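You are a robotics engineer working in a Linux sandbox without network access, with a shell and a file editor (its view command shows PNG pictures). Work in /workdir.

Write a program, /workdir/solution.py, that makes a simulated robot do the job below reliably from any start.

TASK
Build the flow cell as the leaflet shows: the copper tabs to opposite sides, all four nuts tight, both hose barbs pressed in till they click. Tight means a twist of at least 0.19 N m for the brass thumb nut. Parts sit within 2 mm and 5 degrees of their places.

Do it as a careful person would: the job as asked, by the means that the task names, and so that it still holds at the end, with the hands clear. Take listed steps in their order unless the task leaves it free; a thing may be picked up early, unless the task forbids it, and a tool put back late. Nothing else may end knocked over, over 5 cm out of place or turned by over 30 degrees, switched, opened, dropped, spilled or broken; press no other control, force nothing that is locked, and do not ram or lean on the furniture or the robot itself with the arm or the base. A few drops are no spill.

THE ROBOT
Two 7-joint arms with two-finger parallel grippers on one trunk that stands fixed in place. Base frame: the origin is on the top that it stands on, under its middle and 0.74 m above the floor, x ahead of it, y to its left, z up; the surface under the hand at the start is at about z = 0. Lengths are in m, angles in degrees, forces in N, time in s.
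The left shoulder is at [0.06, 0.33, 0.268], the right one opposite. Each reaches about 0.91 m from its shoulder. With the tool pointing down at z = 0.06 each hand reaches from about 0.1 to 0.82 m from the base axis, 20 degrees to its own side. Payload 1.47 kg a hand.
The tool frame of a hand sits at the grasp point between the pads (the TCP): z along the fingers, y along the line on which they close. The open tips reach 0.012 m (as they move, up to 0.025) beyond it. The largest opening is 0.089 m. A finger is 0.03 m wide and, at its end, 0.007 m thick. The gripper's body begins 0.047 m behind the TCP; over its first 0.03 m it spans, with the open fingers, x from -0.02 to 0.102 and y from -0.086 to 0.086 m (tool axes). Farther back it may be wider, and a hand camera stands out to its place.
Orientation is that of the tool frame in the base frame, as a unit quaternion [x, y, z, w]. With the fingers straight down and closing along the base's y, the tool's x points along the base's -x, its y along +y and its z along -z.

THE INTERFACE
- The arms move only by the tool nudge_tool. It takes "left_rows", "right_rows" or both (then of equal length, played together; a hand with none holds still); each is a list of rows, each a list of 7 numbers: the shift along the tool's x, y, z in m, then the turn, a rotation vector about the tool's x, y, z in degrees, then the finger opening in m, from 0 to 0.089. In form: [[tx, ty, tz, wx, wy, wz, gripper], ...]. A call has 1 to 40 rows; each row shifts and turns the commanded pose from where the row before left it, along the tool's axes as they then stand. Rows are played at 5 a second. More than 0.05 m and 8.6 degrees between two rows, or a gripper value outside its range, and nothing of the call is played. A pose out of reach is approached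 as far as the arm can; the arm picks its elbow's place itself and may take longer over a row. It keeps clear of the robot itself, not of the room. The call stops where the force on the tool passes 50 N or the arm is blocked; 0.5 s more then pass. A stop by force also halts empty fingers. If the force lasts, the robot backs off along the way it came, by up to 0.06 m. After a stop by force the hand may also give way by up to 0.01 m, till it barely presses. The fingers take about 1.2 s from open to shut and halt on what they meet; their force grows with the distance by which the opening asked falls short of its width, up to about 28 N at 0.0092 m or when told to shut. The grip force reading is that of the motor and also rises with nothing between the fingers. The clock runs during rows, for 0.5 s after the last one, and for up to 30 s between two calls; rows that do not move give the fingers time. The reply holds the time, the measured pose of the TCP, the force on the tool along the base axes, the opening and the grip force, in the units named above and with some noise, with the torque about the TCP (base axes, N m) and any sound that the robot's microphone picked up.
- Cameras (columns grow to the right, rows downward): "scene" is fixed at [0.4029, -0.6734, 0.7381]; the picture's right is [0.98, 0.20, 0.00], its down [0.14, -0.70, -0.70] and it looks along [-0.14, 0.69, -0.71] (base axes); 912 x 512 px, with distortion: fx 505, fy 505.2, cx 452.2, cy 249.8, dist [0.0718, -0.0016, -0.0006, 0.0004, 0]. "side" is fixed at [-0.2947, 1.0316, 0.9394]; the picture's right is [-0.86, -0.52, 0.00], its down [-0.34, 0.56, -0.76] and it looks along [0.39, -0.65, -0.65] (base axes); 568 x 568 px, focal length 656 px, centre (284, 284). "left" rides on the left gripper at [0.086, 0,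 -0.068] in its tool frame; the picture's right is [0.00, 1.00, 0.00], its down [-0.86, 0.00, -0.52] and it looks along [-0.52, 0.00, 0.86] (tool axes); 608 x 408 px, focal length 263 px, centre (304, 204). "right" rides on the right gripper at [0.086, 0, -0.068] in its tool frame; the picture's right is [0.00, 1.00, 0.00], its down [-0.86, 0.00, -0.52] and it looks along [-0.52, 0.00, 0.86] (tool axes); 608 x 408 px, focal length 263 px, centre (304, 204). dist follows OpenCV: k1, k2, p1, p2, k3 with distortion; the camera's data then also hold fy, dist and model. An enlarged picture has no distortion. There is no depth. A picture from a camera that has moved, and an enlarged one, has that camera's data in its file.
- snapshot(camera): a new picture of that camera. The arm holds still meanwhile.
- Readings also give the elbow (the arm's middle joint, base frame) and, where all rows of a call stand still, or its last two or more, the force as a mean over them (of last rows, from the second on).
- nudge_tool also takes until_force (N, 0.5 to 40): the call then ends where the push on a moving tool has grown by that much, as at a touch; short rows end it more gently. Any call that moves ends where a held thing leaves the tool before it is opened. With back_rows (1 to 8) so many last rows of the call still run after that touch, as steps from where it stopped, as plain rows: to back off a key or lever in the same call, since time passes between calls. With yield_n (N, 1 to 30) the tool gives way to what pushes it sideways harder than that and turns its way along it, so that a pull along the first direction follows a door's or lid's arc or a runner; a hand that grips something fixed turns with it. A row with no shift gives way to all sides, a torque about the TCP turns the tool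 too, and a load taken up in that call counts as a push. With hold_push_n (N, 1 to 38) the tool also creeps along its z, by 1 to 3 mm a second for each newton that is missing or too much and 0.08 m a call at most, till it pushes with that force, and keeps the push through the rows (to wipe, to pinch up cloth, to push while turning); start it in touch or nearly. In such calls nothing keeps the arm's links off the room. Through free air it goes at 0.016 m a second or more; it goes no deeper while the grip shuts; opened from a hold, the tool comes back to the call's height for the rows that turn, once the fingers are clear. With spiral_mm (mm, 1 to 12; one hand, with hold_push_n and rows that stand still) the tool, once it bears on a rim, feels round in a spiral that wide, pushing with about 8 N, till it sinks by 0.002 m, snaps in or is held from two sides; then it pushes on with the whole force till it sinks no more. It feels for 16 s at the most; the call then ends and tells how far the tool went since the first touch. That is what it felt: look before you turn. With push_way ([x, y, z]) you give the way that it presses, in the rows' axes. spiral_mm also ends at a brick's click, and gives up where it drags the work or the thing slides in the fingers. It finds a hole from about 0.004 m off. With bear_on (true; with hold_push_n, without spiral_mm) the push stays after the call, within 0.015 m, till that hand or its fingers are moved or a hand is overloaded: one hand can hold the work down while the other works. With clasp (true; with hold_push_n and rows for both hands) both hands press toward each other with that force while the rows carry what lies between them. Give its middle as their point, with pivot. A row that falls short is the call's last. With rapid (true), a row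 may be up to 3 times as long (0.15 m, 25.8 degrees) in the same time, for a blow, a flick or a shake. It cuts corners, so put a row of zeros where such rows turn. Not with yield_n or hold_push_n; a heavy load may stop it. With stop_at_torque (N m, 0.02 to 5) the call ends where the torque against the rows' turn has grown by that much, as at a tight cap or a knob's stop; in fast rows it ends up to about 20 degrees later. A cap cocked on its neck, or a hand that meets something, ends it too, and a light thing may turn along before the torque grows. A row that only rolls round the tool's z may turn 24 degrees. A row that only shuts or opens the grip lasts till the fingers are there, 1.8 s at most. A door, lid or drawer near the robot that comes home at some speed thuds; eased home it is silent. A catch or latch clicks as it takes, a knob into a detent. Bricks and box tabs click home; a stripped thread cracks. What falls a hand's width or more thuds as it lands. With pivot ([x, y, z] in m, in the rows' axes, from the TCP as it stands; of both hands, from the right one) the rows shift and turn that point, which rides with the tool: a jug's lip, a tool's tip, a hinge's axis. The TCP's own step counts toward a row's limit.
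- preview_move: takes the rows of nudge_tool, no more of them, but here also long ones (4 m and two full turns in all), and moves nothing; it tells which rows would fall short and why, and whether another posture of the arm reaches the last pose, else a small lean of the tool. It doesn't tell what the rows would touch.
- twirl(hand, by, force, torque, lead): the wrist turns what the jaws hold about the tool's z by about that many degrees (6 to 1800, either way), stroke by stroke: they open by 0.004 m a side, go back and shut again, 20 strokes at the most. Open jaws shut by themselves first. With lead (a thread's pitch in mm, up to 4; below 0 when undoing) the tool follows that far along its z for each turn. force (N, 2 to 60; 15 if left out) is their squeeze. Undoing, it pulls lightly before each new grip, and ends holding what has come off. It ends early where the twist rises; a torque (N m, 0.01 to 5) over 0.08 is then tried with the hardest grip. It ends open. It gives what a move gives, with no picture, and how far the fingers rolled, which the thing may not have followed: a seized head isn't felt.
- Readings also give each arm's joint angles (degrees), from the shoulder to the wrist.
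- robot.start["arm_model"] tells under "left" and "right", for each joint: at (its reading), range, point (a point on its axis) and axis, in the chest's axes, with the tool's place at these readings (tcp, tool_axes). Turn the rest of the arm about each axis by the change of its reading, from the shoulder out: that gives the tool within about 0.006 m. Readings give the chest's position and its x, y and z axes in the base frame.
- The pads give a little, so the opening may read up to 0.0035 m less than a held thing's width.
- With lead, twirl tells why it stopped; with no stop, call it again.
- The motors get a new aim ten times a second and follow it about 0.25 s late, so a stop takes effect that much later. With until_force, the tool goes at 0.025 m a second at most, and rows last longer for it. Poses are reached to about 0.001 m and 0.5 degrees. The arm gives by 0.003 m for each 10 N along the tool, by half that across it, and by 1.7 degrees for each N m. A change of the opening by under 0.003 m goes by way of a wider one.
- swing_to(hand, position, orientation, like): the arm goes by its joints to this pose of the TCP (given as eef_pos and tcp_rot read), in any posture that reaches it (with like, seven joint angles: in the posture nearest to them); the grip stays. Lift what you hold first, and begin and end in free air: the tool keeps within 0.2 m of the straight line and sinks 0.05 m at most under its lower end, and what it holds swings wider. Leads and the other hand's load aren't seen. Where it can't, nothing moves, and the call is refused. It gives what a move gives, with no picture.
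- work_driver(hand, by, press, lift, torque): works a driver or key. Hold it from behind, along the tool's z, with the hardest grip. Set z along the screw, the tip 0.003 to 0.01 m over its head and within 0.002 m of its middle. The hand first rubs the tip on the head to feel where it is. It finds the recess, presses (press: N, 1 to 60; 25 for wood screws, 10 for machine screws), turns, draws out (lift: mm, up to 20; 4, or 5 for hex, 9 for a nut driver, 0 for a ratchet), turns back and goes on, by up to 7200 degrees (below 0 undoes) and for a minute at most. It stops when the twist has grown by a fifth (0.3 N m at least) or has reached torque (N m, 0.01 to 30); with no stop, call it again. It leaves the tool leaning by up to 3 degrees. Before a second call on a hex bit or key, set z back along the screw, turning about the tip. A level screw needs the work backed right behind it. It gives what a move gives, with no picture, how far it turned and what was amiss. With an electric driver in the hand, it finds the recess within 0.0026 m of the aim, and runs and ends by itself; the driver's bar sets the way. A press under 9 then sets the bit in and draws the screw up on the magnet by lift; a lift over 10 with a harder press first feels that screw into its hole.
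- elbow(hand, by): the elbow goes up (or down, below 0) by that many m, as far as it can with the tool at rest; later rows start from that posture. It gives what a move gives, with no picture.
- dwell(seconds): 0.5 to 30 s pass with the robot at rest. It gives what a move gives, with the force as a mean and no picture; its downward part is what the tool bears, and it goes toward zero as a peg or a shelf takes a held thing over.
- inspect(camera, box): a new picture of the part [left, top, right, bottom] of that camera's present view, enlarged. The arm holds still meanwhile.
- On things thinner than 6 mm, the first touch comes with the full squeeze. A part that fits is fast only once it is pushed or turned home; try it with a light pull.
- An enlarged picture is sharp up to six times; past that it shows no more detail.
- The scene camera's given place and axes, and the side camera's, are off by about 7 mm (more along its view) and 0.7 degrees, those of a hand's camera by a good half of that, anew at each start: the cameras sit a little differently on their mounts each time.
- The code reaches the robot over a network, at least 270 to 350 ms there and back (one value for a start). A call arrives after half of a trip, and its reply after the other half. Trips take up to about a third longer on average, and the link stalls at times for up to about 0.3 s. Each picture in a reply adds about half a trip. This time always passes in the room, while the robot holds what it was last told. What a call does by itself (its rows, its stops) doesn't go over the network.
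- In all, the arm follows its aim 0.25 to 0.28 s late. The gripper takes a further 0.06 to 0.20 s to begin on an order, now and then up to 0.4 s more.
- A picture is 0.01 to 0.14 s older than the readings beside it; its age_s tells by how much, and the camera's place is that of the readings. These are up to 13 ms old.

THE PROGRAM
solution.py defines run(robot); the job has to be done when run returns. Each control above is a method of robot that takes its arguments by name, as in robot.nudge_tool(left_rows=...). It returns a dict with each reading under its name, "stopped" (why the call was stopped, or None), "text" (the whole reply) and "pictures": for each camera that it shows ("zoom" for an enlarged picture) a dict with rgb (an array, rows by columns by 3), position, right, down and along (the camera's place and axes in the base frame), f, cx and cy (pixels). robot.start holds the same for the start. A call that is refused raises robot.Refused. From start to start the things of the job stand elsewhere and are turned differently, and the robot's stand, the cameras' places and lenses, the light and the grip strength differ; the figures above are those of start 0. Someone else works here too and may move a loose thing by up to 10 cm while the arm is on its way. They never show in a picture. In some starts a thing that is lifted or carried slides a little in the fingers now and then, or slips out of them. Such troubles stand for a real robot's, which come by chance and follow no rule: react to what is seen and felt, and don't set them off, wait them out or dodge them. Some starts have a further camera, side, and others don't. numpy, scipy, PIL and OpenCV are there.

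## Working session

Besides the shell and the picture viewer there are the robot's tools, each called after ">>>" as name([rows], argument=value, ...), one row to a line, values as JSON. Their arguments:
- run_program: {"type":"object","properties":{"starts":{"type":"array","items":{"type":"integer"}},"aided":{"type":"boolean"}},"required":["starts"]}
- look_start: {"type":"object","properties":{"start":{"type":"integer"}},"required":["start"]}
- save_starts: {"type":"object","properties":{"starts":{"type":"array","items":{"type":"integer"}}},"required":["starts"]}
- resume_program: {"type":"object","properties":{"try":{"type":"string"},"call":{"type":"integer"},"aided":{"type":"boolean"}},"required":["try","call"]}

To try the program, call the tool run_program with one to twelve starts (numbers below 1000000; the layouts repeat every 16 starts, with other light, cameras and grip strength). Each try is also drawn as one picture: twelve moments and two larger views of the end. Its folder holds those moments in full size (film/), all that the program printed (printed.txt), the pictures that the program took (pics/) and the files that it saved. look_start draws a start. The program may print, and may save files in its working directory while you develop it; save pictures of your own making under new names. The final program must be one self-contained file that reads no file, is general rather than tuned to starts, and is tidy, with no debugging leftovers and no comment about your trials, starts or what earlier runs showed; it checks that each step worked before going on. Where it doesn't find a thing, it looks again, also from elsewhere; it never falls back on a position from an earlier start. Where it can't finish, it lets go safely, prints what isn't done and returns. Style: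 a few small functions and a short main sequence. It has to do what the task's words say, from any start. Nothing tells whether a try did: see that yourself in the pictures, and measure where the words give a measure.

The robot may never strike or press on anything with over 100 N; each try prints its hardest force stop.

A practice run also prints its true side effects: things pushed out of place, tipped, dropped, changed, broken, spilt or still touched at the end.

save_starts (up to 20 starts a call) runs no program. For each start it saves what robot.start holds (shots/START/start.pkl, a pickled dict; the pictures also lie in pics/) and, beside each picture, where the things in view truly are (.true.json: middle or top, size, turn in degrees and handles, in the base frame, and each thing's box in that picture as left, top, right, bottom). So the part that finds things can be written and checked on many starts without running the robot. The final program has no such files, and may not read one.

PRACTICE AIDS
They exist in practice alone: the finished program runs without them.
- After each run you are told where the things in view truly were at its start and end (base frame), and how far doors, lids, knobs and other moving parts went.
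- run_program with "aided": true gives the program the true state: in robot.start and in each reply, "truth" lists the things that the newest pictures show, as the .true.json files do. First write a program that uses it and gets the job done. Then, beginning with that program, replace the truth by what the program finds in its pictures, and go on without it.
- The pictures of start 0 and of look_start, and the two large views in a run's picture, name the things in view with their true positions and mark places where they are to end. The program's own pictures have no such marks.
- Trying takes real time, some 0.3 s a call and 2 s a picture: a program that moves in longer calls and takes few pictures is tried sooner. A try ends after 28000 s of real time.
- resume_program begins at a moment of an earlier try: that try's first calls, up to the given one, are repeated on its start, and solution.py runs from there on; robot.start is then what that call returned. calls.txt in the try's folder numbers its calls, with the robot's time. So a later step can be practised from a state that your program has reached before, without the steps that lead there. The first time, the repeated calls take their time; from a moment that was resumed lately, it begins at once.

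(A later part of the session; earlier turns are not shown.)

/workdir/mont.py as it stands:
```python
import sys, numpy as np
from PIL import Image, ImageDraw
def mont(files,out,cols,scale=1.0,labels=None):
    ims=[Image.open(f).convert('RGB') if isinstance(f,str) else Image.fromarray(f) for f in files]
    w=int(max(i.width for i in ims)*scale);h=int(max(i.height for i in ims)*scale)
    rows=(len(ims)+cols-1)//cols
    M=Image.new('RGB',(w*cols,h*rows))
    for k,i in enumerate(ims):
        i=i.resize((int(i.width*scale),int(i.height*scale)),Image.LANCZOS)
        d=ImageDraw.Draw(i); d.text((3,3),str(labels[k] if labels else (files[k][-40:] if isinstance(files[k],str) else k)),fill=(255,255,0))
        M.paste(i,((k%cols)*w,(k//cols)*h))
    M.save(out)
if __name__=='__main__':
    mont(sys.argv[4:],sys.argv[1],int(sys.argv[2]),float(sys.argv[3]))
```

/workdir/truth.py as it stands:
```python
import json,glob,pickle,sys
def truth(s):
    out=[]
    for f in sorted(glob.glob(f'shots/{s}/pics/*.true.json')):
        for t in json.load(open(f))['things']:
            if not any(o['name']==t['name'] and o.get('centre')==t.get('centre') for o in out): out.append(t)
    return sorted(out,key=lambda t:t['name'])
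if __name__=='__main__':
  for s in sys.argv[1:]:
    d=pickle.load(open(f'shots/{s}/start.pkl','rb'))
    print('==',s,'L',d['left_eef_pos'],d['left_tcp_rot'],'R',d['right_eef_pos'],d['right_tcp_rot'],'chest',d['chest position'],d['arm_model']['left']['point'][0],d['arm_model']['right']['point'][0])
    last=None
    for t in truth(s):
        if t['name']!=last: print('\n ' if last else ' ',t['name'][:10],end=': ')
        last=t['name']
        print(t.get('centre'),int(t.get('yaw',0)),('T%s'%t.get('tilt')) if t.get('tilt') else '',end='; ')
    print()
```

View /workdir/v/a.png

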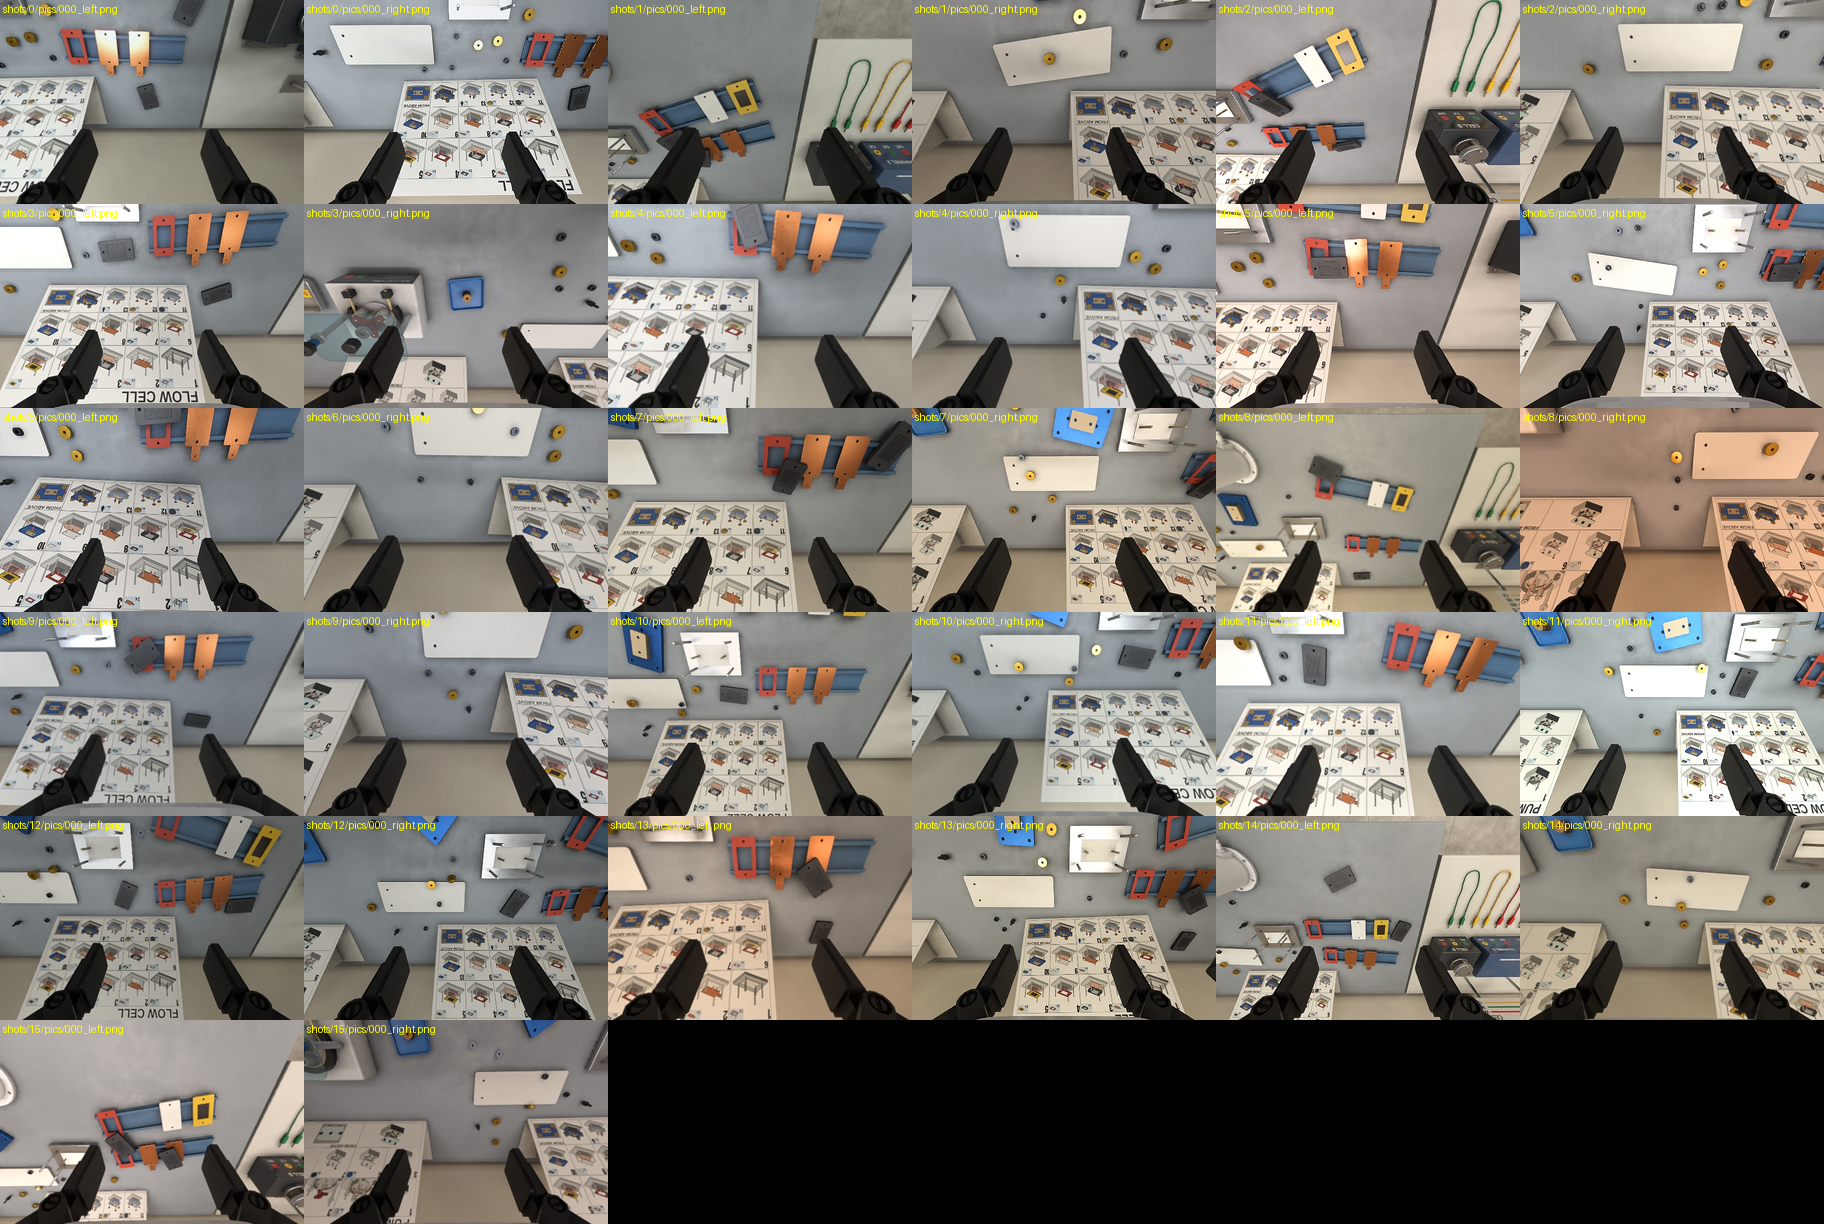

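>>> run_program(starts=[1,2,4,5,6,7,10,11,12,13,14,15])

```text
start 1: the program ran to its end; ended at 24 s after 15 calls; force stops 0; side effects: none; picture: runs/006_start1/film.png
truly, at the start (base frame, m): current collector middle [0.321, 0.655, 0.016], turned 18.0 degrees; graphite plate middle [0.372, 0.54, 0.023], turned 173.0 degrees; gasket middle [0.361, 0.489, 0.015], turned 18.0 degrees; membrane frame middle [0.152, 0.688, 0.016], turned 18.0 degrees; gasket middle [0.233, 0.446, 0.017], turned 18.0 degrees; graphite plate middle [0.289, 0.48, 0.022], turned 116.0 degrees; current collector middle [0.348, 0.574, 0.016], turned 18.0 degrees; insulator plate middle [0.179, 0.608, 0.017], turned 18.0 degrees; end plate middle [0.285, 0.055, 0.013], turned -86.0 degrees; spring washer middle [0.197, 0.254, 0.004], turned -61.0 degrees; spring washer middle [0.315, 0.16, 0.004], turned 50.0 degrees; spring washer middle [0.433, 0.192, 0.004], turned -112.0 degrees; spring washer middle [0.296, -0.05, 0.004], turned -146.0 degrees; brass thumb nut middle [0.44, 0.02, 0.018], turned -18.0 degrees; brass thumb nut middle [0.411, 0.278, 0.007], turned 60.0 degrees; brass thumb nut middle [0.236, -0.055, 0.007], turned -6.0 degrees
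truly, at the end (base frame, m): current collector middle [0.321, 0.655, 0.016], turned 18.0 degrees; graphite plate middle [0.372, 0.54, 0.023], turned 173.0 degrees; gasket middle [0.361, 0.489, 0.015], turned 18.0 degrees; membrane frame middle [0.152, 0.688, 0.016], turned 18.0 degrees; gasket middle [0.233, 0.446, 0.017], turned 18.0 degrees; graphite plate middle [0.289, 0.48, 0.022], turned 116.0 degrees; current collector middle [0.348, 0.574, 0.016], turned 18.0 degrees; insulator plate middle [0.179, 0.608, 0.017], turned 18.0 degrees; end plate middle [0.285, 0.055, 0.013], turned -86.0 degrees; spring washer middle [0.197, 0.254, 0.004], turned -61.0 degrees; spring washer middle [0.315, 0.16, 0.004], turned 50.0 degrees; spring washer middle [0.433, 0.192, 0.004], turned -112.0 degrees; spring washer middle [0.296, -0.05, 0.004], turned -146.0 degrees; brass thumb nut middle [0.44, 0.02, 0.018], turned -18.0 degrees; brass thumb nut middle [0.411, 0.278, 0.007], turned 60.0 degrees; brass thumb nut middle [0.236, -0.055, 0.007], turned -6.0 degrees
real 29.570618152618408

start 2: the program ran to its end; ended at 24 s after 15 calls; force stops 0; side effects: none; picture: runs/006_start2/film.png
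truly, at the start (base frame, m): current collector middle [0.431, 0.58, 0.016], turned 3.0 degrees; graphite plate middle [0.465, 0.641, 0.016], turned 107.0 degrees; gasket middle [0.426, 0.41, 0.015], turned 3.0 degrees; membrane frame middle [0.159, 0.665, 0.016], turned 23.0 degrees; gasket middle [0.261, 0.431, 0.026], turned 23.0 degrees; graphite plate middle [0.293, 0.45, 0.021], turned 27.0 degrees; current collector middle [0.436, 0.496, 0.016], turned 3.0 degrees; insulator plate middle [0.192, 0.587, 0.017], turned 23.0 degrees; end plate middle [0.162, -0.065, 0.013], turned 20.0 degrees; spring washer middle [0.188, 0.077, 0.004], turned 20.0 degrees; spring washer middle [0.31, 0.029, 0.004], turned 20.0 degrees; spring washer middle [0.396, 0.257, 0.004], turned 33.0 degrees; spring washer middle [0.257, 0.122, 0.004], turned -6.0 degrees; brass thumb nut middle [0.334, 0.154, 0.007], turned -88.0 degrees; brass thumb nut middle [0.47, -0.192, 0.007], turned 161.0 degrees; brass thumb nut middle [0.46, 0.24, 0.007], turned 144.0 degrees
truly, at the end (base frame, m): current collector middle [0.431, 0.58, 0.016], turned 3.0 degrees; graphite plate middle [0.465, 0.641, 0.016], turned 107.0 degrees; gasket middle [0.426, 0.41, 0.015], turned 3.0 degrees; membrane frame middle [0.159, 0.665, 0.016], turned 23.0 degrees; gasket middle [0.261, 0.431, 0.026], turned 23.0 degrees; graphite plate middle [0.293, 0.45, 0.021], turned 27.0 degrees; current collector middle [0.436, 0.496, 0.016], turned 3.0 degrees; insulator plate middle [0.192, 0.587, 0.017], turned 23.0 degrees; end plate middle [0.162, -0.065, 0.013], turned 20.0 degrees; spring washer middle [0.188, 0.077, 0.004], turned 20.0 degrees; spring washer middle [0.31, 0.029, 0.004], turned 20.0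 degrees; spring washer middle [0.396, 0.257, 0.004], turned 33.0 degrees; spring washer middle [0.257, 0.122, 0.004], turned -6.0 degrees; brass thumb nut middle [0.334, 0.154, 0.007], turned -88.0 degrees; brass thumb nut middle [0.47, -0.192, 0.007], turned 161.0 degrees; brass thumb nut middle [0.46, 0.24, 0.007], turned 144.0 degrees
real 29.077188968658447

start 4: the program ran to its end; ended at 23 s after 15 calls; force stops 0; side effects: none; picture: runs/006_start4/film.png
truly, at the start (base frame, m): current collector middle [0.402, 0.428, 0.016], turned -4.0 degrees; graphite plate middle [0.119, 0.066, 0.006], turned -81.0 degrees; gasket middle [0.377, 0.259, 0.015], turned -4.0 degrees; membrane frame middle [0.215, 0.528, 0.016], turned -5.0 degrees; gasket middle [0.191, 0.275, 0.015], turned -5.0 degrees; graphite plate middle [0.358, 0.268, 0.023], turned -161.0 degrees; current collector middle [0.397, 0.343, 0.016], turned -4.0 degrees; insulator plate middle [0.207, 0.444, 0.017], turned -5.0 degrees; end plate middle [0.17, -0.143, 0.013], turned -51.0 degrees; spring washer middle [0.568, -0.231, 0.004], turned -1.0 degrees; spring washer middle [0.385, 0.058, 0.004], turned 25.0 degrees; spring washer middle [0.34, -0.269, 0.015], turned 142.0 degrees; spring washer middle [0.273, -0.121, 0.004], turned -144.0 degrees; brass thumb nut middle [0.429, 0.046, 0.007], turned -154.0 degrees; brass thumb nut middle [0.459, -0.18, 0.007], turned -110.0 degrees; brass thumb nut middle [0.403, -0.009, 0.007], turned 18.0 degrees
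truly, at the end (base frame, m): current collector middle [0.402, 0.428, 0.016], turned -4.0 degrees; graphite plate middle [0.119, 0.066, 0.006], turned -81.0 degrees; gasket middle [0.377, 0.259, 0.015], turned -4.0 degrees; membrane frame middle [0.215, 0.528, 0.016], turned -5.0 degrees; gasket middle [0.191, 0.275, 0.015], turned -5.0 degrees; graphite plate middle [0.358, 0.268, 0.023], turned -161.0 degrees; current collector middle [0.397, 0.343, 0.016], turned -4.0 degrees; insulator plate middle [0.207, 0.444, 0.017], turned -5.0 degrees; end plate middle [0.17, -0.143, 0.013], turned -51.0 degrees; spring washer middle [0.568, -0.231, 0.004], turned -1.0 degrees; spring washer middle [0.385, 0.058, 0.004], turned 25.0 degrees; spring washer middle [0.34, -0.269, 0.015], turned 142.0 degrees; spring washer middle [0.273, -0.121, 0.004], turned -144.0 degrees; brass thumb nut middle [0.429, 0.046, 0.007], turned -154.0 degrees; brass thumb nut middle [0.459, -0.18, 0.007], turned -110.0 degrees; brass thumb nut middle [0.403, -0.009, 0.007], turned 18.0 degrees
real 30.259055852890015

start 5: the program ran to its end; ended at 23 s after 15 calls; force stops 0; side effects: none; picture: runs/006_start5/film.png
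truly, at the start (base frame, m): current collector middle [0.421, 0.533, 0.016], turned -3.0 degrees; graphite plate middle [0.42, 0.387, 0.023], turned 91.0 degrees; gasket middle [0.4, 0.36, 0.015], turned -5.0 degrees; membrane frame middle [0.28, 0.58, 0.016], turned -4.0 degrees; gasket middle [0.263, 0.326, 0.015], turned -4.0 degrees; graphite plate middle [0.176, 0.631, 0.006], turned 91.0 degrees; current collector middle [0.416, 0.456, 0.016], turned 3.0 degrees; insulator plate middle [0.274, 0.495, 0.017], turned -4.0 degrees; end plate middle [0.113, 0.142, 0.013], turned 57.0 degrees; spring washer middle [0.217, 0.203, 0.004], turned -112.0 degrees; spring washer middle [0.407, -0.142, 0.015], turned -87.0 degrees; spring washer middle [0.548, -0.064, 0.004], turned 112.0 degrees; spring washer middle [0.31, -0.094, 0.004], turned -117.0 degrees; brass thumb nut middle [0.399, 0.202, 0.007], turned -61.0 degrees; brass thumb nut middle [0.421, 0.145, 0.007], turned 66.0 degrees; brass thumb nut middle [0.441, -0.254, 0.007], turned 114.0 degrees
truly, at the end (base frame, m): current collector middle [0.421, 0.533, 0.016], turned -3.0 degrees; graphite plate middle [0.42, 0.387, 0.023], turned 91.0 degrees; gasket middle [0.4, 0.36, 0.015], turned -5.0 degrees; membrane frame middle [0.28, 0.58, 0.016], turned -4.0 degrees; gasket middle [0.263, 0.326, 0.015], turned -4.0 degrees; graphite plate middle [0.176, 0.631, 0.006], turned 91.0 degrees; current collector middle [0.416, 0.456, 0.016], turned 3.0 degrees; insulator plate middle [0.274, 0.495, 0.017], turned -4.0 degrees; end plate middle [0.113, 0.142, 0.013], turned 57.0 degrees; spring washer middle [0.217, 0.203, 0.004], turned -112.0 degrees; spring washer middle [0.407, -0.142, 0.015],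 turned -87.0 degrees; spring washer middle [0.548, -0.064, 0.004], turned 112.0 degrees; spring washer middle [0.31, -0.094, 0.004], turned -117.0 degrees; brass thumb nut middle [0.399, 0.202, 0.007], turned -61.0 degrees; brass thumb nut middle [0.421, 0.145, 0.007], turned 66.0 degrees; brass thumb nut middle [0.441, -0.254, 0.007], turned 114.0 degrees
real 28.105942964553833

start 6: the program ran to its end; ended at 24 s after 15 calls; force stops 0; side effects: none; picture: runs/006_start6/film.png
truly, at the start (base frame, m): current collector middle [0.353, 0.288, 0.016], turned 2.0 degrees; graphite plate middle [0.132, 0.008, 0.006], turned 157.0 degrees; gasket middle [0.344, 0.118, 0.015], turned 2.0 degrees; membrane frame middle [0.225, 0.383, 0.016], turned 0.0 degrees; gasket middle [0.225, 0.128, 0.015], turned 0.0 degrees; graphite plate middle [0.318, 0.117, 0.023], turned 94.0 degrees; current collector middle [0.356, 0.203, 0.016], turned 2.0 degrees; insulator plate middle [0.225, 0.298, 0.017], turned 0.0 degrees; end plate middle [0.175, -0.232, 0.013], turned 98.0 degrees; spring washer middle [0.35, -0.449, 0.004], turned 154.0 degrees; spring washer middle [0.268, -0.344, 0.004], turned -115.0 degrees; spring washer middle [0.357, -0.178, 0.015], turned 151.0 degrees; spring washer middle [0.465, -0.392, 0.004], turned -162.0 degrees; brass thumb nut middle [0.254, -0.445, 0.007], turned 171.0 degrees; brass thumb nut middle [0.406, -0.07, 0.007], turned 174.0 degrees; brass thumb nut middle [0.358, -0.082, 0.007], turned -169.0 degrees
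truly, at the end (base frame, m): current collector middle [0.353, 0.288, 0.016], turned 2.0 degrees; graphite plate middle [0.132, 0.008, 0.006], turned 157.0 degrees; gasket middle [0.344, 0.118, 0.015], turned 2.0 degrees; membrane frame middle [0.225, 0.383, 0.016], turned 0.0 degrees; gasket middle [0.225, 0.128, 0.015], turned 0.0 degrees; graphite plate middle [0.318, 0.117, 0.023], turned 94.0 degrees; current collector middle [0.356, 0.203, 0.016], turned 2.0 degrees; insulator plate middle [0.225, 0.298, 0.017], turned 0.0 degrees; end plate middle [0.175, -0.232, 0.013], turned 98.0 degrees; spring washer middle [0.35, -0.449, 0.004], turned 154.0 degrees; spring washer middle [0.268, -0.344, 0.004], turned -115.0 degrees; spring washer middle [0.357, -0.178, 0.015], turned 151.0 degrees; spring washer middle [0.465, -0.392, 0.004], turned -162.0 degrees; brass thumb nut middle [0.254, -0.445, 0.007], turned 171.0 degrees; brass thumb nut middle [0.406, -0.07, 0.007], turned 174.0 degrees; brass thumb nut middle [0.358, -0.082, 0.007], turned -169.0 degrees
real 28.60586667060852

start 7: the program ran to its end; ended at 22 s after 15 calls; force stops 0; side effects: none; picture: runs/006_start7/film.png
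truly, at the start (base frame, m): current collector middle [0.428, 0.322, 0.016], turned -2.0 degrees; graphite plate middle [0.456, 0.187, 0.02], turned 164.0 degrees; gasket middle [0.41, 0.152, 0.026], turned -2.0 degrees; membrane frame middle [0.239, 0.407, 0.016], turned 4.0 degrees; gasket middle [0.257, 0.153, 0.015], turned 4.0 degrees; graphite plate middle [0.392, 0.398, 0.02], turned -24.0 degrees; current collector middle [0.425, 0.237, 0.016], turned -2.0 degrees; insulator plate middle [0.245, 0.322, 0.017], turned 4.0 degrees; end plate middle [0.3, -0.191, 0.013], turned -103.0 degrees; spring washer middle [0.247, -0.406, 0.004], turned -145.0 degrees; spring washer middle [0.236, 0.081, 0.004], turned -66.0 degrees; spring washer middle [0.12, -0.083, 0.004], turned -29.0 degrees; spring washer middle [0.378, -0.348, 0.015], turned 142.0 degrees; brass thumb nut middle [0.425, -0.33, 0.018], turned 83.0 degrees; brass thumb nut middle [0.263, -0.345, 0.007], turned -179.0 degrees; brass thumb nut middle [0.546, -0.408, 0.007], turned 81.0 degrees
truly, at the end (base frame, m): current collector middle [0.428, 0.322, 0.016], turned -2.0 degrees; graphite plate middle [0.456, 0.187, 0.02], turned 164.0 degrees; gasket middle [0.41, 0.152, 0.026], turned -2.0 degrees; membrane frame middle [0.239, 0.407, 0.016], turned 4.0 degrees; gasket middle [0.257, 0.153, 0.015], turned 4.0 degrees; graphite plate middle [0.392, 0.398, 0.02], turned -24.0 degrees; current collector middle [0.425, 0.237, 0.016], turned -2.0 degrees; insulator plate middle [0.245, 0.322, 0.017], turned 4.0 degrees; end plate middle [0.3, -0.191, 0.013], turned -103.0 degrees; spring washer middle [0.247, -0.406, 0.004], turned -145.0 degrees; spring washer middle [0.236, 0.081,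 0.004], turned -66.0 degrees; spring washer middle [0.12, -0.083, 0.004], turned -29.0 degrees; spring washer middle [0.378, -0.348, 0.015], turned 142.0 degrees; brass thumb nut middle [0.425, -0.33, 0.018], turned 83.0 degrees; brass thumb nut middle [0.263, -0.345, 0.007], turned -179.0 degrees; brass thumb nut middle [0.546, -0.408, 0.007], turned 81.0 degrees
real 28.237854957580566

start 10: the program ran to its end; ended at 24 s after 15 calls; force stops 0; side effects: none; picture: runs/006_start10/film.png
truly, at the start (base frame, m): current collector middle [0.4, 0.502, 0.016], turned 0.0 degrees; graphite plate middle [0.43, 0.224, 0.006], turned -98.0 degrees; gasket middle [0.386, 0.332, 0.015], turned 0.0 degrees; membrane frame middle [0.179, 0.535, 0.016], turned -2.0 degrees; gasket middle [0.171, 0.28, 0.015], turned -2.0 degrees; graphite plate middle [0.13, 0.651, 0.006], turned -3.0 degrees; current collector middle [0.4, 0.417, 0.016], turned 0.0 degrees; insulator plate middle [0.176, 0.45, 0.017], turned -2.0 degrees; end plate middle [0.283, -0.001, 0.013], turned 161.0 degrees; spring washer middle [0.472, -0.243, 0.004], turned -10.0 degrees; spring washer middle [0.478, 0.364, 0.004], turned 83.0 degrees; spring washer middle [0.459, 0.049, 0.015], turned 87.0 degrees; spring washer middle [0.594, -0.139, 0.004], turned 14.0 degrees; brass thumb nut middle [0.432, -0.285, 0.007], turned 12.0 degrees; brass thumb nut middle [0.452, -0.108, 0.018], turned 24.0 degrees; brass thumb nut middle [0.498, 0.035, 0.007], turned -163.0 degrees
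truly, at the end (base frame, m): current collector middle [0.4, 0.502, 0.016], turned 0.0 degrees; graphite plate middle [0.43, 0.224, 0.006], turned -98.0 degrees; gasket middle [0.386, 0.332, 0.015], turned 0.0 degrees; membrane frame middle [0.179, 0.535, 0.016], turned -2.0 degrees; gasket middle [0.171, 0.28, 0.015], turned -2.0 degrees; graphite plate middle [0.13, 0.651, 0.006], turned -3.0 degrees; current collector middle [0.4, 0.417, 0.016], turned 0.0 degrees; insulator plate middle [0.176, 0.45, 0.017], turned -2.0 degrees; end plate middle [0.283, -0.001, 0.013], turned 161.0 degrees; spring washer middle [0.472, -0.243, 0.004], turned -10.0 degrees; spring washer middle [0.478, 0.364, 0.004], turned 83.0 degrees; spring washer middle [0.459, 0.049, 0.015], turned 87.0 degrees; spring washer middle [0.594, -0.139, 0.004], turned 14.0 degrees; brass thumb nut middle [0.432, -0.285, 0.007], turned 12.0 degrees; brass thumb nut middle [0.452, -0.108, 0.018], turned 24.0 degrees; brass thumb nut middle [0.498, 0.035, 0.007], turned -163.0 degrees
real 29.920692205429077

start 11: the program ran to its end; ended at 23 s after 15 calls; force stops 0; side effects: none; picture: runs/006_start11/film.png
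truly, at the start (base frame, m): current collector middle [0.432, 0.343, 0.016], turned -9.0 degrees; graphite plate middle [0.43, -0.023, 0.006], turned -11.0 degrees; gasket middle [0.391, 0.178, 0.015], turned -9.0 degrees; membrane frame middle [0.199, 0.41, 0.016], turned 10.0 degrees; gasket middle [0.245, 0.159, 0.015], turned 10.0 degrees; graphite plate middle [0.298, 0.466, 0.006], turned 96.0 degrees; current collector middle [0.419, 0.259, 0.016], turned -9.0 degrees; insulator plate middle [0.214, 0.326, 0.017], turned 10.0 degrees; end plate middle [0.285, -0.236, 0.013], turned -77.0 degrees; spring washer middle [0.269, -0.345, 0.004], turned 68.0 degrees; spring washer middle [0.406, -0.091, 0.004], turned -100.0 degrees; spring washer middle [0.553, -0.358, 0.004], turned 99.0 degrees; spring washer middle [0.46, -0.11, 0.004], turned 20.0 degrees; brass thumb nut middle [0.393, -0.435, 0.007], turned 23.0 degrees; brass thumb nut middle [0.208, -0.451, 0.007], turned -140.0 degrees; brass thumb nut middle [0.381, -0.162, 0.018], turned 19.0 degrees
truly, at the end (base frame, m): current collector middle [0.432, 0.343, 0.016], turned -9.0 degrees; graphite plate middle [0.43, -0.023, 0.006], turned -11.0 degrees; gasket middle [0.391, 0.178, 0.015], turned -9.0 degrees; membrane frame middle [0.199, 0.41, 0.016], turned 10.0 degrees; gasket middle [0.245, 0.159, 0.015], turned 10.0 degrees; graphite plate middle [0.298, 0.466, 0.006], turned 96.0 degrees; current collector middle [0.419, 0.259, 0.016], turned -9.0 degrees; insulator plate middle [0.214, 0.326, 0.017], turned 10.0 degrees; end plate middle [0.285, -0.236, 0.013], turned -77.0 degrees; spring washer middle [0.269, -0.345, 0.004], turned 68.0 degrees; spring washer middle [0.406, -0.091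, 0.004], turned -100.0 degrees; spring washer middle [0.553, -0.358, 0.004], turned 99.0 degrees; spring washer middle [0.46, -0.11, 0.004], turned 20.0 degrees; brass thumb nut middle [0.393, -0.435, 0.007], turned 23.0 degrees; brass thumb nut middle [0.208, -0.451, 0.007], turned -140.0 degrees; brass thumb nut middle [0.381, -0.162, 0.018], turned 19.0 degrees
real 28.111986875534058

start 12: the program ran to its end; ended at 23 s after 15 calls; force stops 0; side effects: none; picture: runs/006_start12/film.png
truly, at the start (base frame, m): current collector middle [0.441, 0.327, 0.016], turned 5.0 degrees; graphite plate middle [0.45, 0.022, 0.006], turned -24.0 degrees; gasket middle [0.442, 0.156, 0.015], turned 5.0 degrees; membrane frame middle [0.307, 0.396, 0.016], turned -14.0 degrees; gasket middle [0.245, 0.149, 0.015], turned -14.0 degrees; graphite plate middle [0.483, 0.406, 0.006], turned 94.0 degrees; current collector middle [0.449, 0.242, 0.016], turned 5.0 degrees; insulator plate middle [0.287, 0.314, 0.017], turned -14.0 degrees; end plate middle [0.206, -0.238, 0.013], turned 50.0 degrees; spring washer middle [0.276, 0.079, 0.004], turned -159.0 degrees; spring washer middle [0.547, -0.277, 0.004], turned -10.0 degrees; spring washer middle [0.445, -0.22, 0.015], turned 41.0 degrees; spring washer middle [0.316, -0.175, 0.004], turned -3.0 degrees; brass thumb nut middle [0.165, 0.055, 0.007], turned -96.0 degrees; brass thumb nut middle [0.459, -0.444, 0.007], turned 49.0 degrees; brass thumb nut middle [0.381, -0.238, 0.018], turned 21.0 degrees
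truly, at the end (base frame, m): current collector middle [0.441, 0.327, 0.016], turned 5.0 degrees; graphite plate middle [0.45, 0.022, 0.006], turned -24.0 degrees; gasket middle [0.442, 0.156, 0.015], turned 5.0 degrees; membrane frame middle [0.307, 0.396, 0.016], turned -14.0 degrees; gasket middle [0.245, 0.149, 0.015], turned -14.0 degrees; graphite plate middle [0.483, 0.406, 0.006], turned 94.0 degrees; current collector middle [0.449, 0.242, 0.016], turned 5.0 degrees; insulator plate middle [0.287, 0.314, 0.017], turned -14.0 degrees; end plate middle [0.206, -0.238, 0.013], turned 50.0 degrees; spring washer middle [0.276, 0.079, 0.004], turned -159.0 degrees; spring washer middle [0.547, -0.277, 0.004], turned -10.0 degrees; spring washer middle [0.445, -0.22, 0.015], turned 41.0 degrees; spring washer middle [0.316, -0.175, 0.004], turned -3.0 degrees; brass thumb nut middle [0.165, 0.055, 0.007], turned -96.0 degrees; brass thumb nut middle [0.459, -0.444, 0.007], turned 49.0 degrees; brass thumb nut middle [0.381, -0.238, 0.018], turned 21.0 degrees
real 27.797771215438843

start 13: the program ran to its end; ended at 26 s after 15 calls; force stops 0; side effects: none; picture: runs/006_start13/film.png
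truly, at the start (base frame, m): current collector middle [0.413, 0.29, 0.016], turned 0.0 degrees; graphite plate middle [0.444, 0.29, 0.023], turned -140.0 degrees; gasket middle [0.4, 0.12, 0.015], turned 0.0 degrees; membrane frame middle [0.189, 0.409, 0.016], turned 16.0 degrees; gasket middle [0.262, 0.165, 0.015], turned 16.0 degrees; graphite plate middle [0.623, 0.353, 0.006], turned -5.0 degrees; current collector middle [0.414, 0.205, 0.016], turned 0.0 degrees; insulator plate middle [0.213, 0.328, 0.017], turned 16.0 degrees; end plate middle [0.233, -0.227, 0.013], turned -3.0 degrees; spring washer middle [0.569, -0.327, 0.004], turned 16.0 degrees; spring washer middle [0.526, -0.345, 0.004], turned 79.0 degrees; spring washer middle [0.325, -0.329, 0.004], turned -21.0 degrees; spring washer middle [0.446, -0.026, 0.004], turned -19.0 degrees; brass thumb nut middle [0.202, 0.08, 0.007], turned -180.0 degrees; brass thumb nut middle [0.117, -0.055, 0.007], turned -73.0 degrees; brass thumb nut middle [0.338, -0.167, 0.007], turned 14.0 degrees
truly, at the end (base frame, m): current collector middle [0.413, 0.29, 0.016], turned 0.0 degrees; graphite plate middle [0.444, 0.29, 0.023], turned -140.0 degrees; gasket middle [0.4, 0.12, 0.015], turned 0.0 degrees; membrane frame middle [0.189, 0.409, 0.016], turned 16.0 degrees; gasket middle [0.262, 0.165, 0.015], turned 16.0 degrees; graphite plate middle [0.623, 0.353, 0.006], turned -5.0 degrees; current collector middle [0.414, 0.205, 0.016], turned 0.0 degrees; insulator plate middle [0.213, 0.328, 0.017], turned 16.0 degrees; end plate middle [0.233, -0.227, 0.013], turned -3.0 degrees; spring washer middle [0.569, -0.327, 0.004], turned 16.0 degrees; spring washer middle [0.526, -0.345, 0.004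], turned 79.0 degrees; spring washer middle [0.325, -0.329, 0.004], turned -21.0 degrees; spring washer middle [0.446, -0.026, 0.004], turned -19.0 degrees; brass thumb nut middle [0.202, 0.08, 0.007], turned -180.0 degrees; brass thumb nut middle [0.117, -0.055, 0.007], turned -73.0 degrees; brass thumb nut middle [0.338, -0.167, 0.007], turned 14.0 degrees
real 32.64546799659729

start 14: the program ran to its end; ended at 22 s after 15 calls; force stops 0; side effects: none; picture: runs/006_start14/film.png
truly, at the start (base frame, m): current collector middle [0.448, 0.74, 0.016], turned -5.0 degrees; graphite plate middle [0.088, 0.647, 0.006], turned 115.0 degrees; gasket middle [0.418, 0.572, 0.015], turned -5.0 degrees; membrane frame middle [0.275, 0.783, 0.016], turned 0.0 degrees; gasket middle [0.275, 0.528, 0.015], turned 0.0 degrees; graphite plate middle [0.291, 0.861, 0.006], turned -20.0 degrees; current collector middle [0.44, 0.656, 0.016], turned -5.0 degrees; insulator plate middle [0.275, 0.698, 0.017], turned 0.0 degrees; end plate middle [0.126, 0.159, 0.013], turned 157.0 degrees; spring washer middle [0.404, 0.412, 0.004], turned 40.0 degrees; spring washer middle [0.388, 0.104, 0.015], turned 49.0 degrees; spring washer middle [0.529, -0.019, 0.004], turned 124.0 degrees; spring washer middle [0.165, 0.268, 0.004], turned 41.0 degrees; brass thumb nut middle [0.462, 0.084, 0.018], turned -6.0 degrees; brass thumb nut middle [0.447, -0.075, 0.007], turned 101.0 degrees; brass thumb nut middle [0.529, 0.096, 0.007], turned -124.0 degrees
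truly, at the end (base frame, m): current collector middle [0.448, 0.74, 0.016], turned -5.0 degrees; graphite plate middle [0.088, 0.647, 0.006], turned 115.0 degrees; gasket middle [0.418, 0.572, 0.015], turned -5.0 degrees; membrane frame middle [0.275, 0.783, 0.016], turned 0.0 degrees; gasket middle [0.275, 0.528, 0.015], turned 0.0 degrees; graphite plate middle [0.291, 0.861, 0.006], turned -20.0 degrees; current collector middle [0.44, 0.656, 0.016], turned -5.0 degrees; insulator plate middle [0.275, 0.698, 0.017], turned 0.0 degrees; end plate middle [0.126, 0.159, 0.013], turned 157.0 degrees; spring washer middle [0.404, 0.412, 0.004], turned 40.0 degrees; spring washer middle [0.388, 0.104, 0.015], turned 49.0 degrees; spring washer middle [0.529, -0.019, 0.004], turned 124.0 degrees; spring washer middle [0.165, 0.268, 0.004], turned 41.0 degrees; brass thumb nut middle [0.462, 0.084, 0.018], turned -6.0 degrees; brass thumb nut middle [0.447, -0.075, 0.007], turned 101.0 degrees; brass thumb nut middle [0.529, 0.096, 0.007], turned -124.0 degrees
real 26.8923819065094

start 15: the program ran to its end; ended at 23 s after 15 calls; force stops 0; side effects: none; picture: runs/006_start15/film.png
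truly, at the start (base frame, m): current collector middle [0.301, 0.807, 0.016], turned 10.0 degrees; graphite plate middle [0.309, 0.792, 0.023], turned -154.0 degrees; gasket middle [0.315, 0.637, 0.015], turned 10.0 degrees; membrane frame middle [0.139, 0.865, 0.016], turned 10.0 degrees; gasket middle [0.181, 0.614, 0.015], turned 11.0 degrees; graphite plate middle [0.251, 0.636, 0.023], turned -146.0 degrees; current collector middle [0.315, 0.723, 0.016], turned 10.0 degrees; insulator plate middle [0.153, 0.781, 0.017], turned 10.0 degrees; end plate middle [0.212, 0.227, 0.013], turned -142.0 degrees; spring washer middle [0.381, 0.291, 0.015], turned 157.0 degrees; spring washer middle [0.438, 0.384, 0.004], turned 0.0 degrees; spring washer middle [0.324, 0.156, 0.004], turned -124.0 degrees; spring washer middle [0.305, 0.085, 0.004], turned -85.0 degrees; brass thumb nut middle [0.623, 0.191, 0.007], turned -13.0 degrees; brass thumb nut middle [0.532, 0.18, 0.007], turned 93.0 degrees; brass thumb nut middle [0.474, 0.279, 0.012], turned 26.0 degrees
truly, at the end (base frame, m): current collector middle [0.301, 0.807, 0.016], turned 10.0 degrees; graphite plate middle [0.309, 0.792, 0.023], turned -154.0 degrees; gasket middle [0.315, 0.637, 0.015], turned 10.0 degrees; membrane frame middle [0.139, 0.865, 0.016], turned 10.0 degrees; gasket middle [0.181, 0.614, 0.015], turned 11.0 degrees; graphite plate middle [0.251, 0.636, 0.023], turned -146.0 degrees; current collector middle [0.315, 0.723, 0.016], turned 10.0 degrees; insulator plate middle [0.153, 0.781, 0.017], turned 10.0 degrees; end plate middle [0.212, 0.227, 0.013], turned -142.0 degrees; spring washer middle [0.381, 0.291, 0.015], turned 157.0 degrees; spring washer middle [0.438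, 0.384, 0.004], turned 0.0 degrees; spring washer middle [0.324, 0.156, 0.004], turned -124.0 degrees; spring washer middle [0.305, 0.085, 0.004], turned -85.0 degrees; brass thumb nut middle [0.623, 0.191, 0.007], turned -13.0 degrees; brass thumb nut middle [0.532, 0.18, 0.007], turned 93.0 degrees; brass thumb nut middle [0.474, 0.279, 0.012], turned 26.0 degrees
real 27.224311351776123
```

```bash
cd /workdir
cat > ortho.py <<'E'
import json,glob,numpy as np,cv2
from PIL import Image
def load(f):
    c=json.load(open(f[:-4]+'.json'));c={k:(np.array(v) if isinstance(v,list) else v) for k,v in c.items()};c['rgb']=np.array(Image.open(f).convert('RGB'));c['file']=f;return c
def survey(s):
    d=(glob.glob(f'runs/005_start{s}')+glob.glob(f'runs/006_start{s}'))[0]
    return [load(f) for f in sorted(glob.glob(d+'/pics/*.png')) if '/000_' not in f]
if __name__=='__main__':
  ims=[]
  for s in range(16):
    X,Y=np.meshgrid(np.arange(.8,-.05,-.0028),np.arange(1.0,-.7,-.0028),indexing='ij');P=np.stack([X,Y,X*0+.01],-1)
    best=np.full(X.shape,9.);out=np.zeros(X.shape+(3,),np.uint8)
    for c in survey(s):
        q=(P-c['position'])@np.array([c['right'],c['down'],c['along']]).T
        u=c['f']*q[...,0]/q[...,2]+c['cx'];v=c['f']*q[...,1]/q[...,2]+c['cy']
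        ok=(q[...,2]>0)&(u>0)&(u<607)&(v>0)&(v<375)&((v<238)|(abs(u-304)<85))
        d=np.where(ok,np.linalg.norm(q,axis=-1),9);m=d<best;best[m]=d[m]
        out[m]=cv2.remap(c['rgb'],u.astype('f4'),v.astype('f4'),1)[m]
    ims.append(out)
  from mont import mont
  mont(ims,'v/a.png',3)
E
python3 ortho.py
```

```text
(no output)
```

View /workdir/v/a.png

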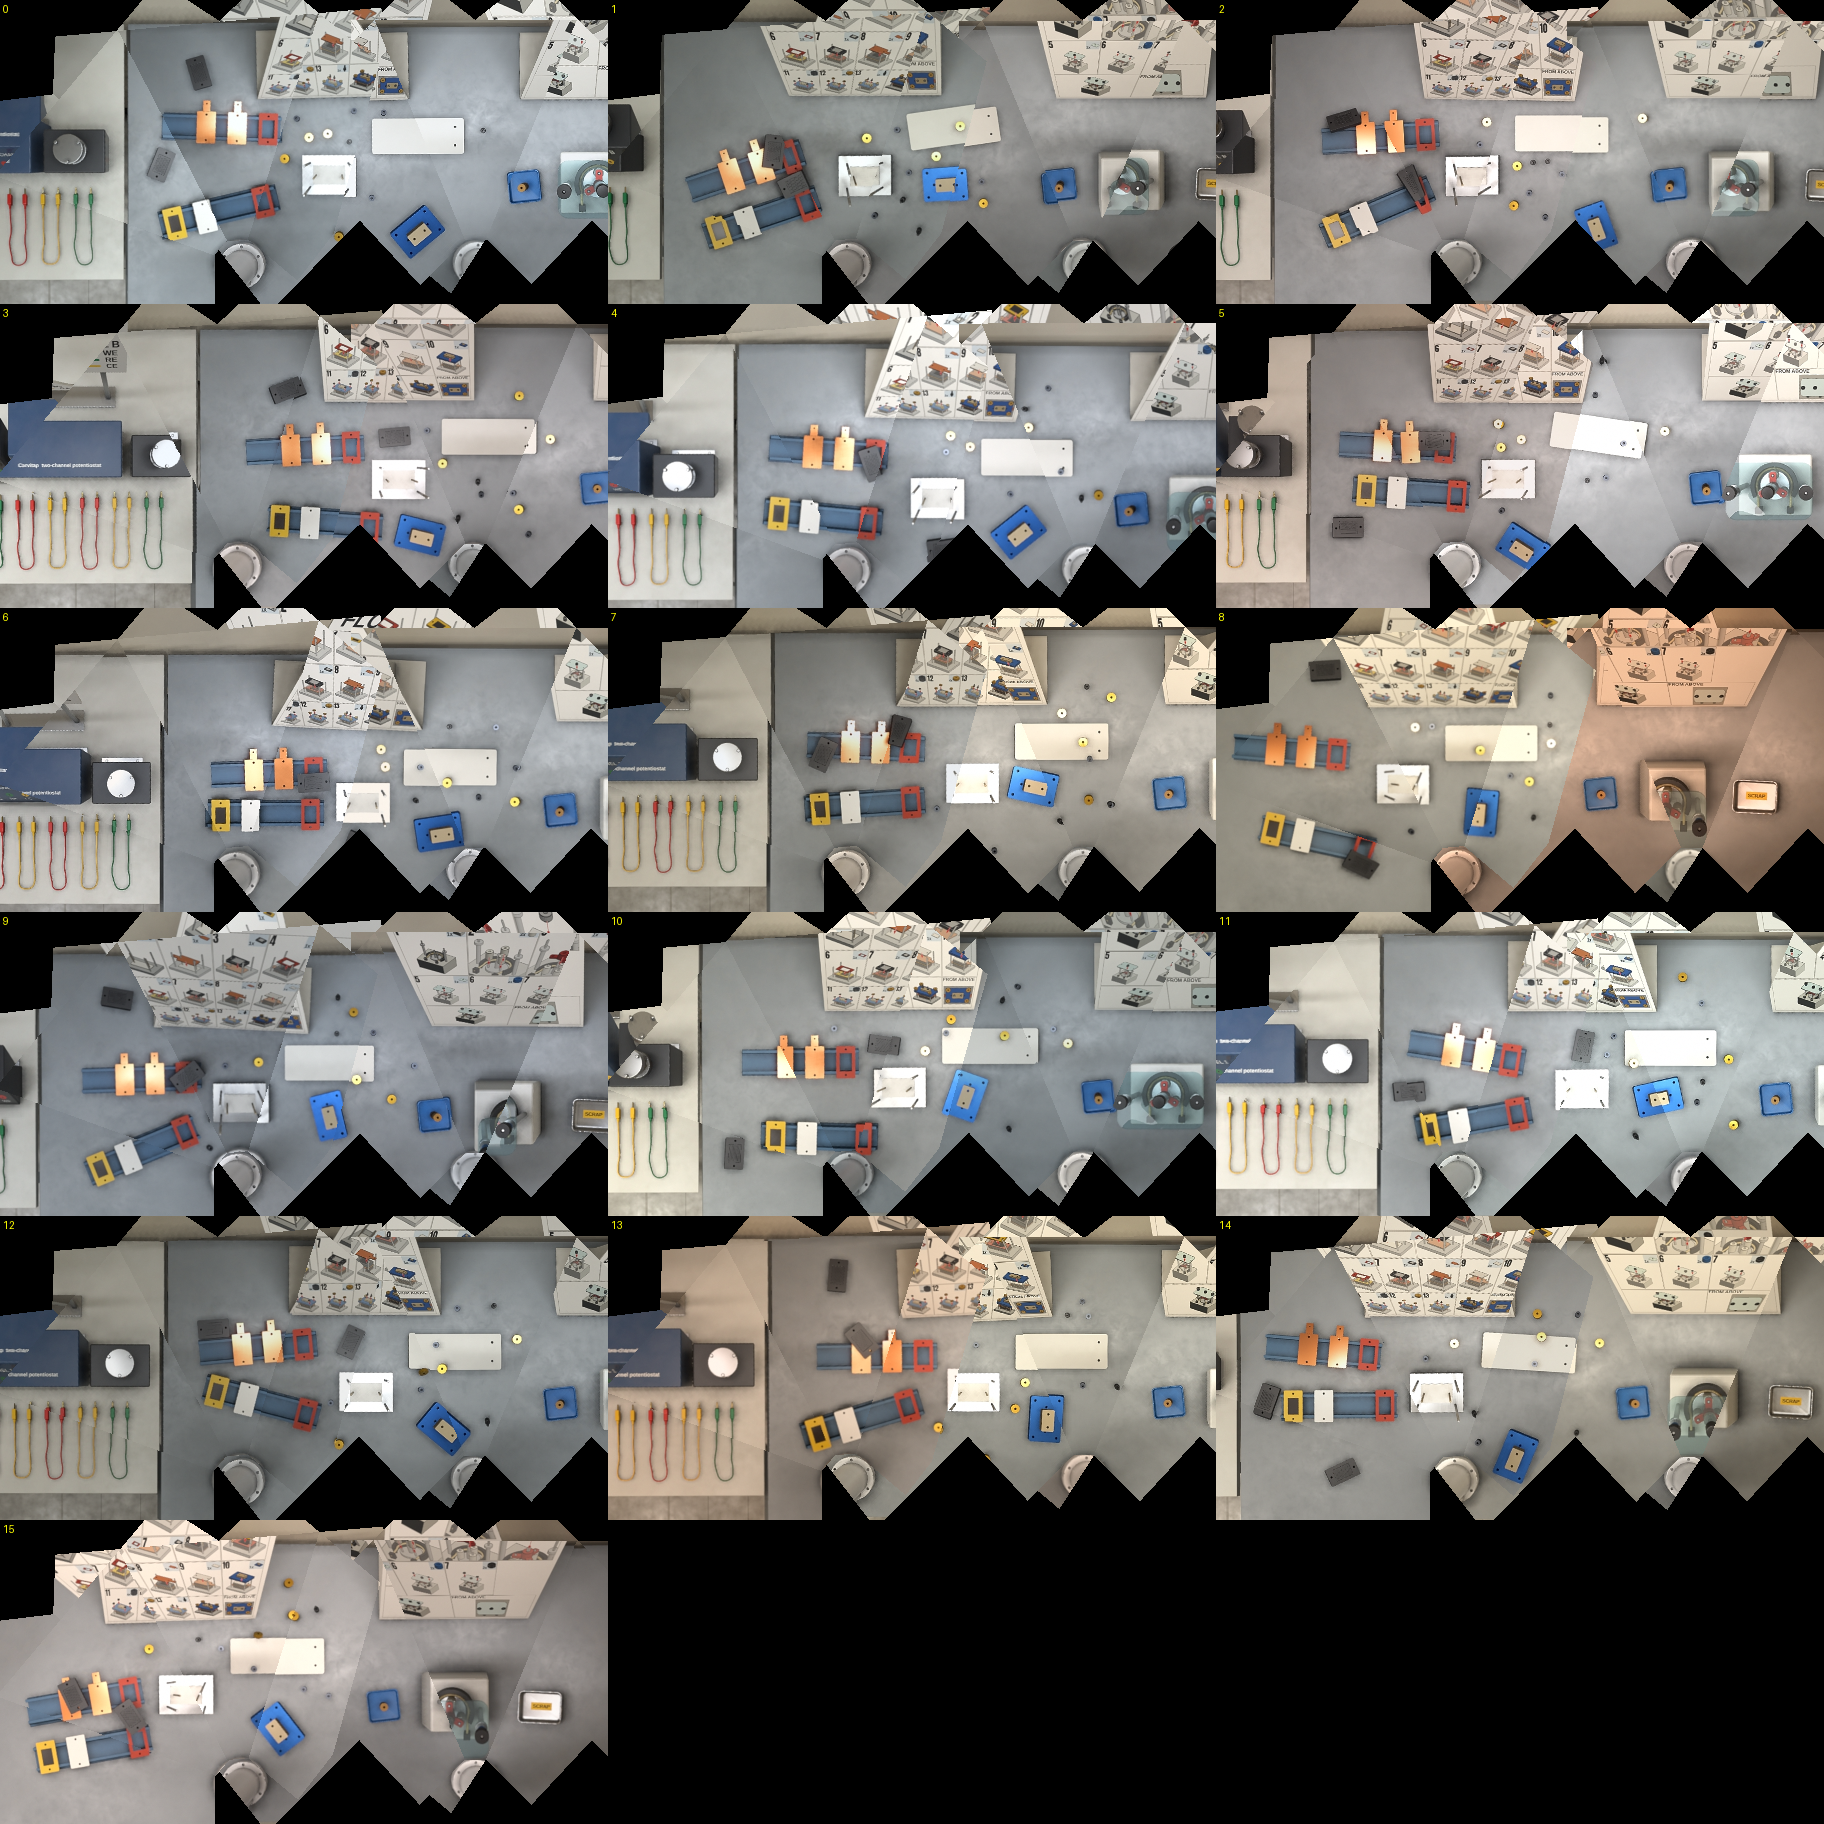

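```bash
cd /workdir; cat > t.py <<'E'
from ortho import *
from truth import truth
import collections
np.set_printoptions(precision=2,suppress=True,linewidth=200)
def proj(c,P):
    q=(P-c['position'])@np.array([c['right'],c['down'],c['along']]).T
    return np.stack([c['f']*q[...,0]/q[...,2]+c['cx'],c['f']*q[...,1]/q[...,2]+c['cy']],-1)
def ok(u): return (u[...,0]>0)&(u[...,0]<607)&(u[...,1]>0)&(u[...,1]<370)&((u[...,1]<235)|(abs(u[...,0]-304)<80))
data=collections.defaultdict(list)
for s in range(16):
    T=truth(s);line=[]
    for c in survey(s):
        X,Y=np.meshgrid(np.arange(.12,.5,.005),np.arange(-.6,.7,.005));u=proj(c,np.stack([X,Y,X*0],-1)).reshape(-1,2);u=u[ok(u)].astype(int)
        px=c['rgb'][u[:,1],u[:,0]].astype(float)+1
        m=np.median(px,0)
        line.append('%d(%.2f,%.2f)'%(m[1],m[0]/m[1],m[2]/m[1]))
        for t in T:
            off={'gasket':[.0,.021],'membrane frame':[.033,.014],'end plate':[0,.032],'brass thumb nut':[.007,0],'spring washer':[.004,0]}.get(t['name'],[0,0])
            if t['name']=='gasket': off=[.034,.013]
            a=np.radians(t['yaw']);P=np.array(t['centre'])+[off[0]*np.cos(a)-off[1]*np.sin(a),off[0]*np.sin(a)+off[1]*np.cos(a),0];P[2]=t['foot_top_z'][1] if t['name']!='end plate' else .012
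            u=proj(c,P)
            if ok(u):
                ang=np.degrees(np.arccos((c['position']-P)[2]/np.linalg.norm(c['position']-P)))
                data[t['name']].append([*(c['rgb'][int(u[1]),int(u[0])]+1.)/m,ang])
    if s%2==0: print(s,*line)
import matplotlib; matplotlib.use('Agg'); import matplotlib.pyplot as plt
f,ax=plt.subplots(1,3,figsize=(18,7))
for k,v in data.items():
    v=np.array(v);L=np.log(v[:,:3]);ax[0].plot(L[:,0]-L[:,1],L[:,1]-L[:,2],'.',label=k);ax[1].plot(v[:,3],v[:,:3].max(1),'.');ax[2].plot(L[:,0]-L[:,2],v[:,:3].max(1),'.')
ax[0].legend();[a.grid() for a in ax];plt.tight_layout();plt.savefig('v/a.png',dpi=90)
E
python3 t.py
```

```text
0 158(0.95,1.03) 144(0.97,1.01) 165(0.95,1.02) 170(0.95,1.00) 159(0.95,1.09) 173(0.95,1.04) 155(0.96,1.03)
2 161(1.02,1.00) 145(1.06,0.97) 141(1.04,0.96) 156(1.03,0.96) 141(1.00,0.98) 154(1.00,0.99) 151(1.00,1.00)
4 175(0.97,1.03) 169(0.99,1.01) 159(0.97,1.03) 155(0.97,1.01) 148(0.96,1.04) 168(0.97,1.04) 157(0.98,1.04)
6 164(0.98,1.04) 153(0.97,1.03) 142(0.96,1.03) 135(0.96,1.04) 157(0.97,1.03) 159(0.97,1.02) 143(1.00,1.01)
8 167(1.03,0.93) 162(1.04,0.91) 147(1.05,0.91) 147(1.05,0.92) 139(1.22,0.84) 134(1.22,0.84) 146(1.22,0.86)
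10 164(0.99,1.01) 150(0.99,0.97) 163(0.99,0.97) 158(0.99,0.97) 132(0.92,1.06) 146(0.95,1.03) 131(0.95,1.03)
12 126(0.99,1.00) 109(0.98,1.00) 114(0.96,0.99) 107(0.97,0.99) 133(0.96,1.04) 143(0.97,1.02) 126(0.98,1.02)
14 147(1.01,0.97) 163(1.02,0.96) 151(1.02,0.96) 148(1.01,0.97) 126(1.04,0.90) 162(1.02,0.91) 162(1.04,0.93)Traceback (most recent call last):
  File "/workdir/t.py", line 26, in <module>
    import matplotlib; matplotlib.use('Agg'); import matplotlib.pyplot as plt
    ^^^^^^^^^^^^^^^^^
ModuleNotFoundError: No module named 'matplotlib'
```

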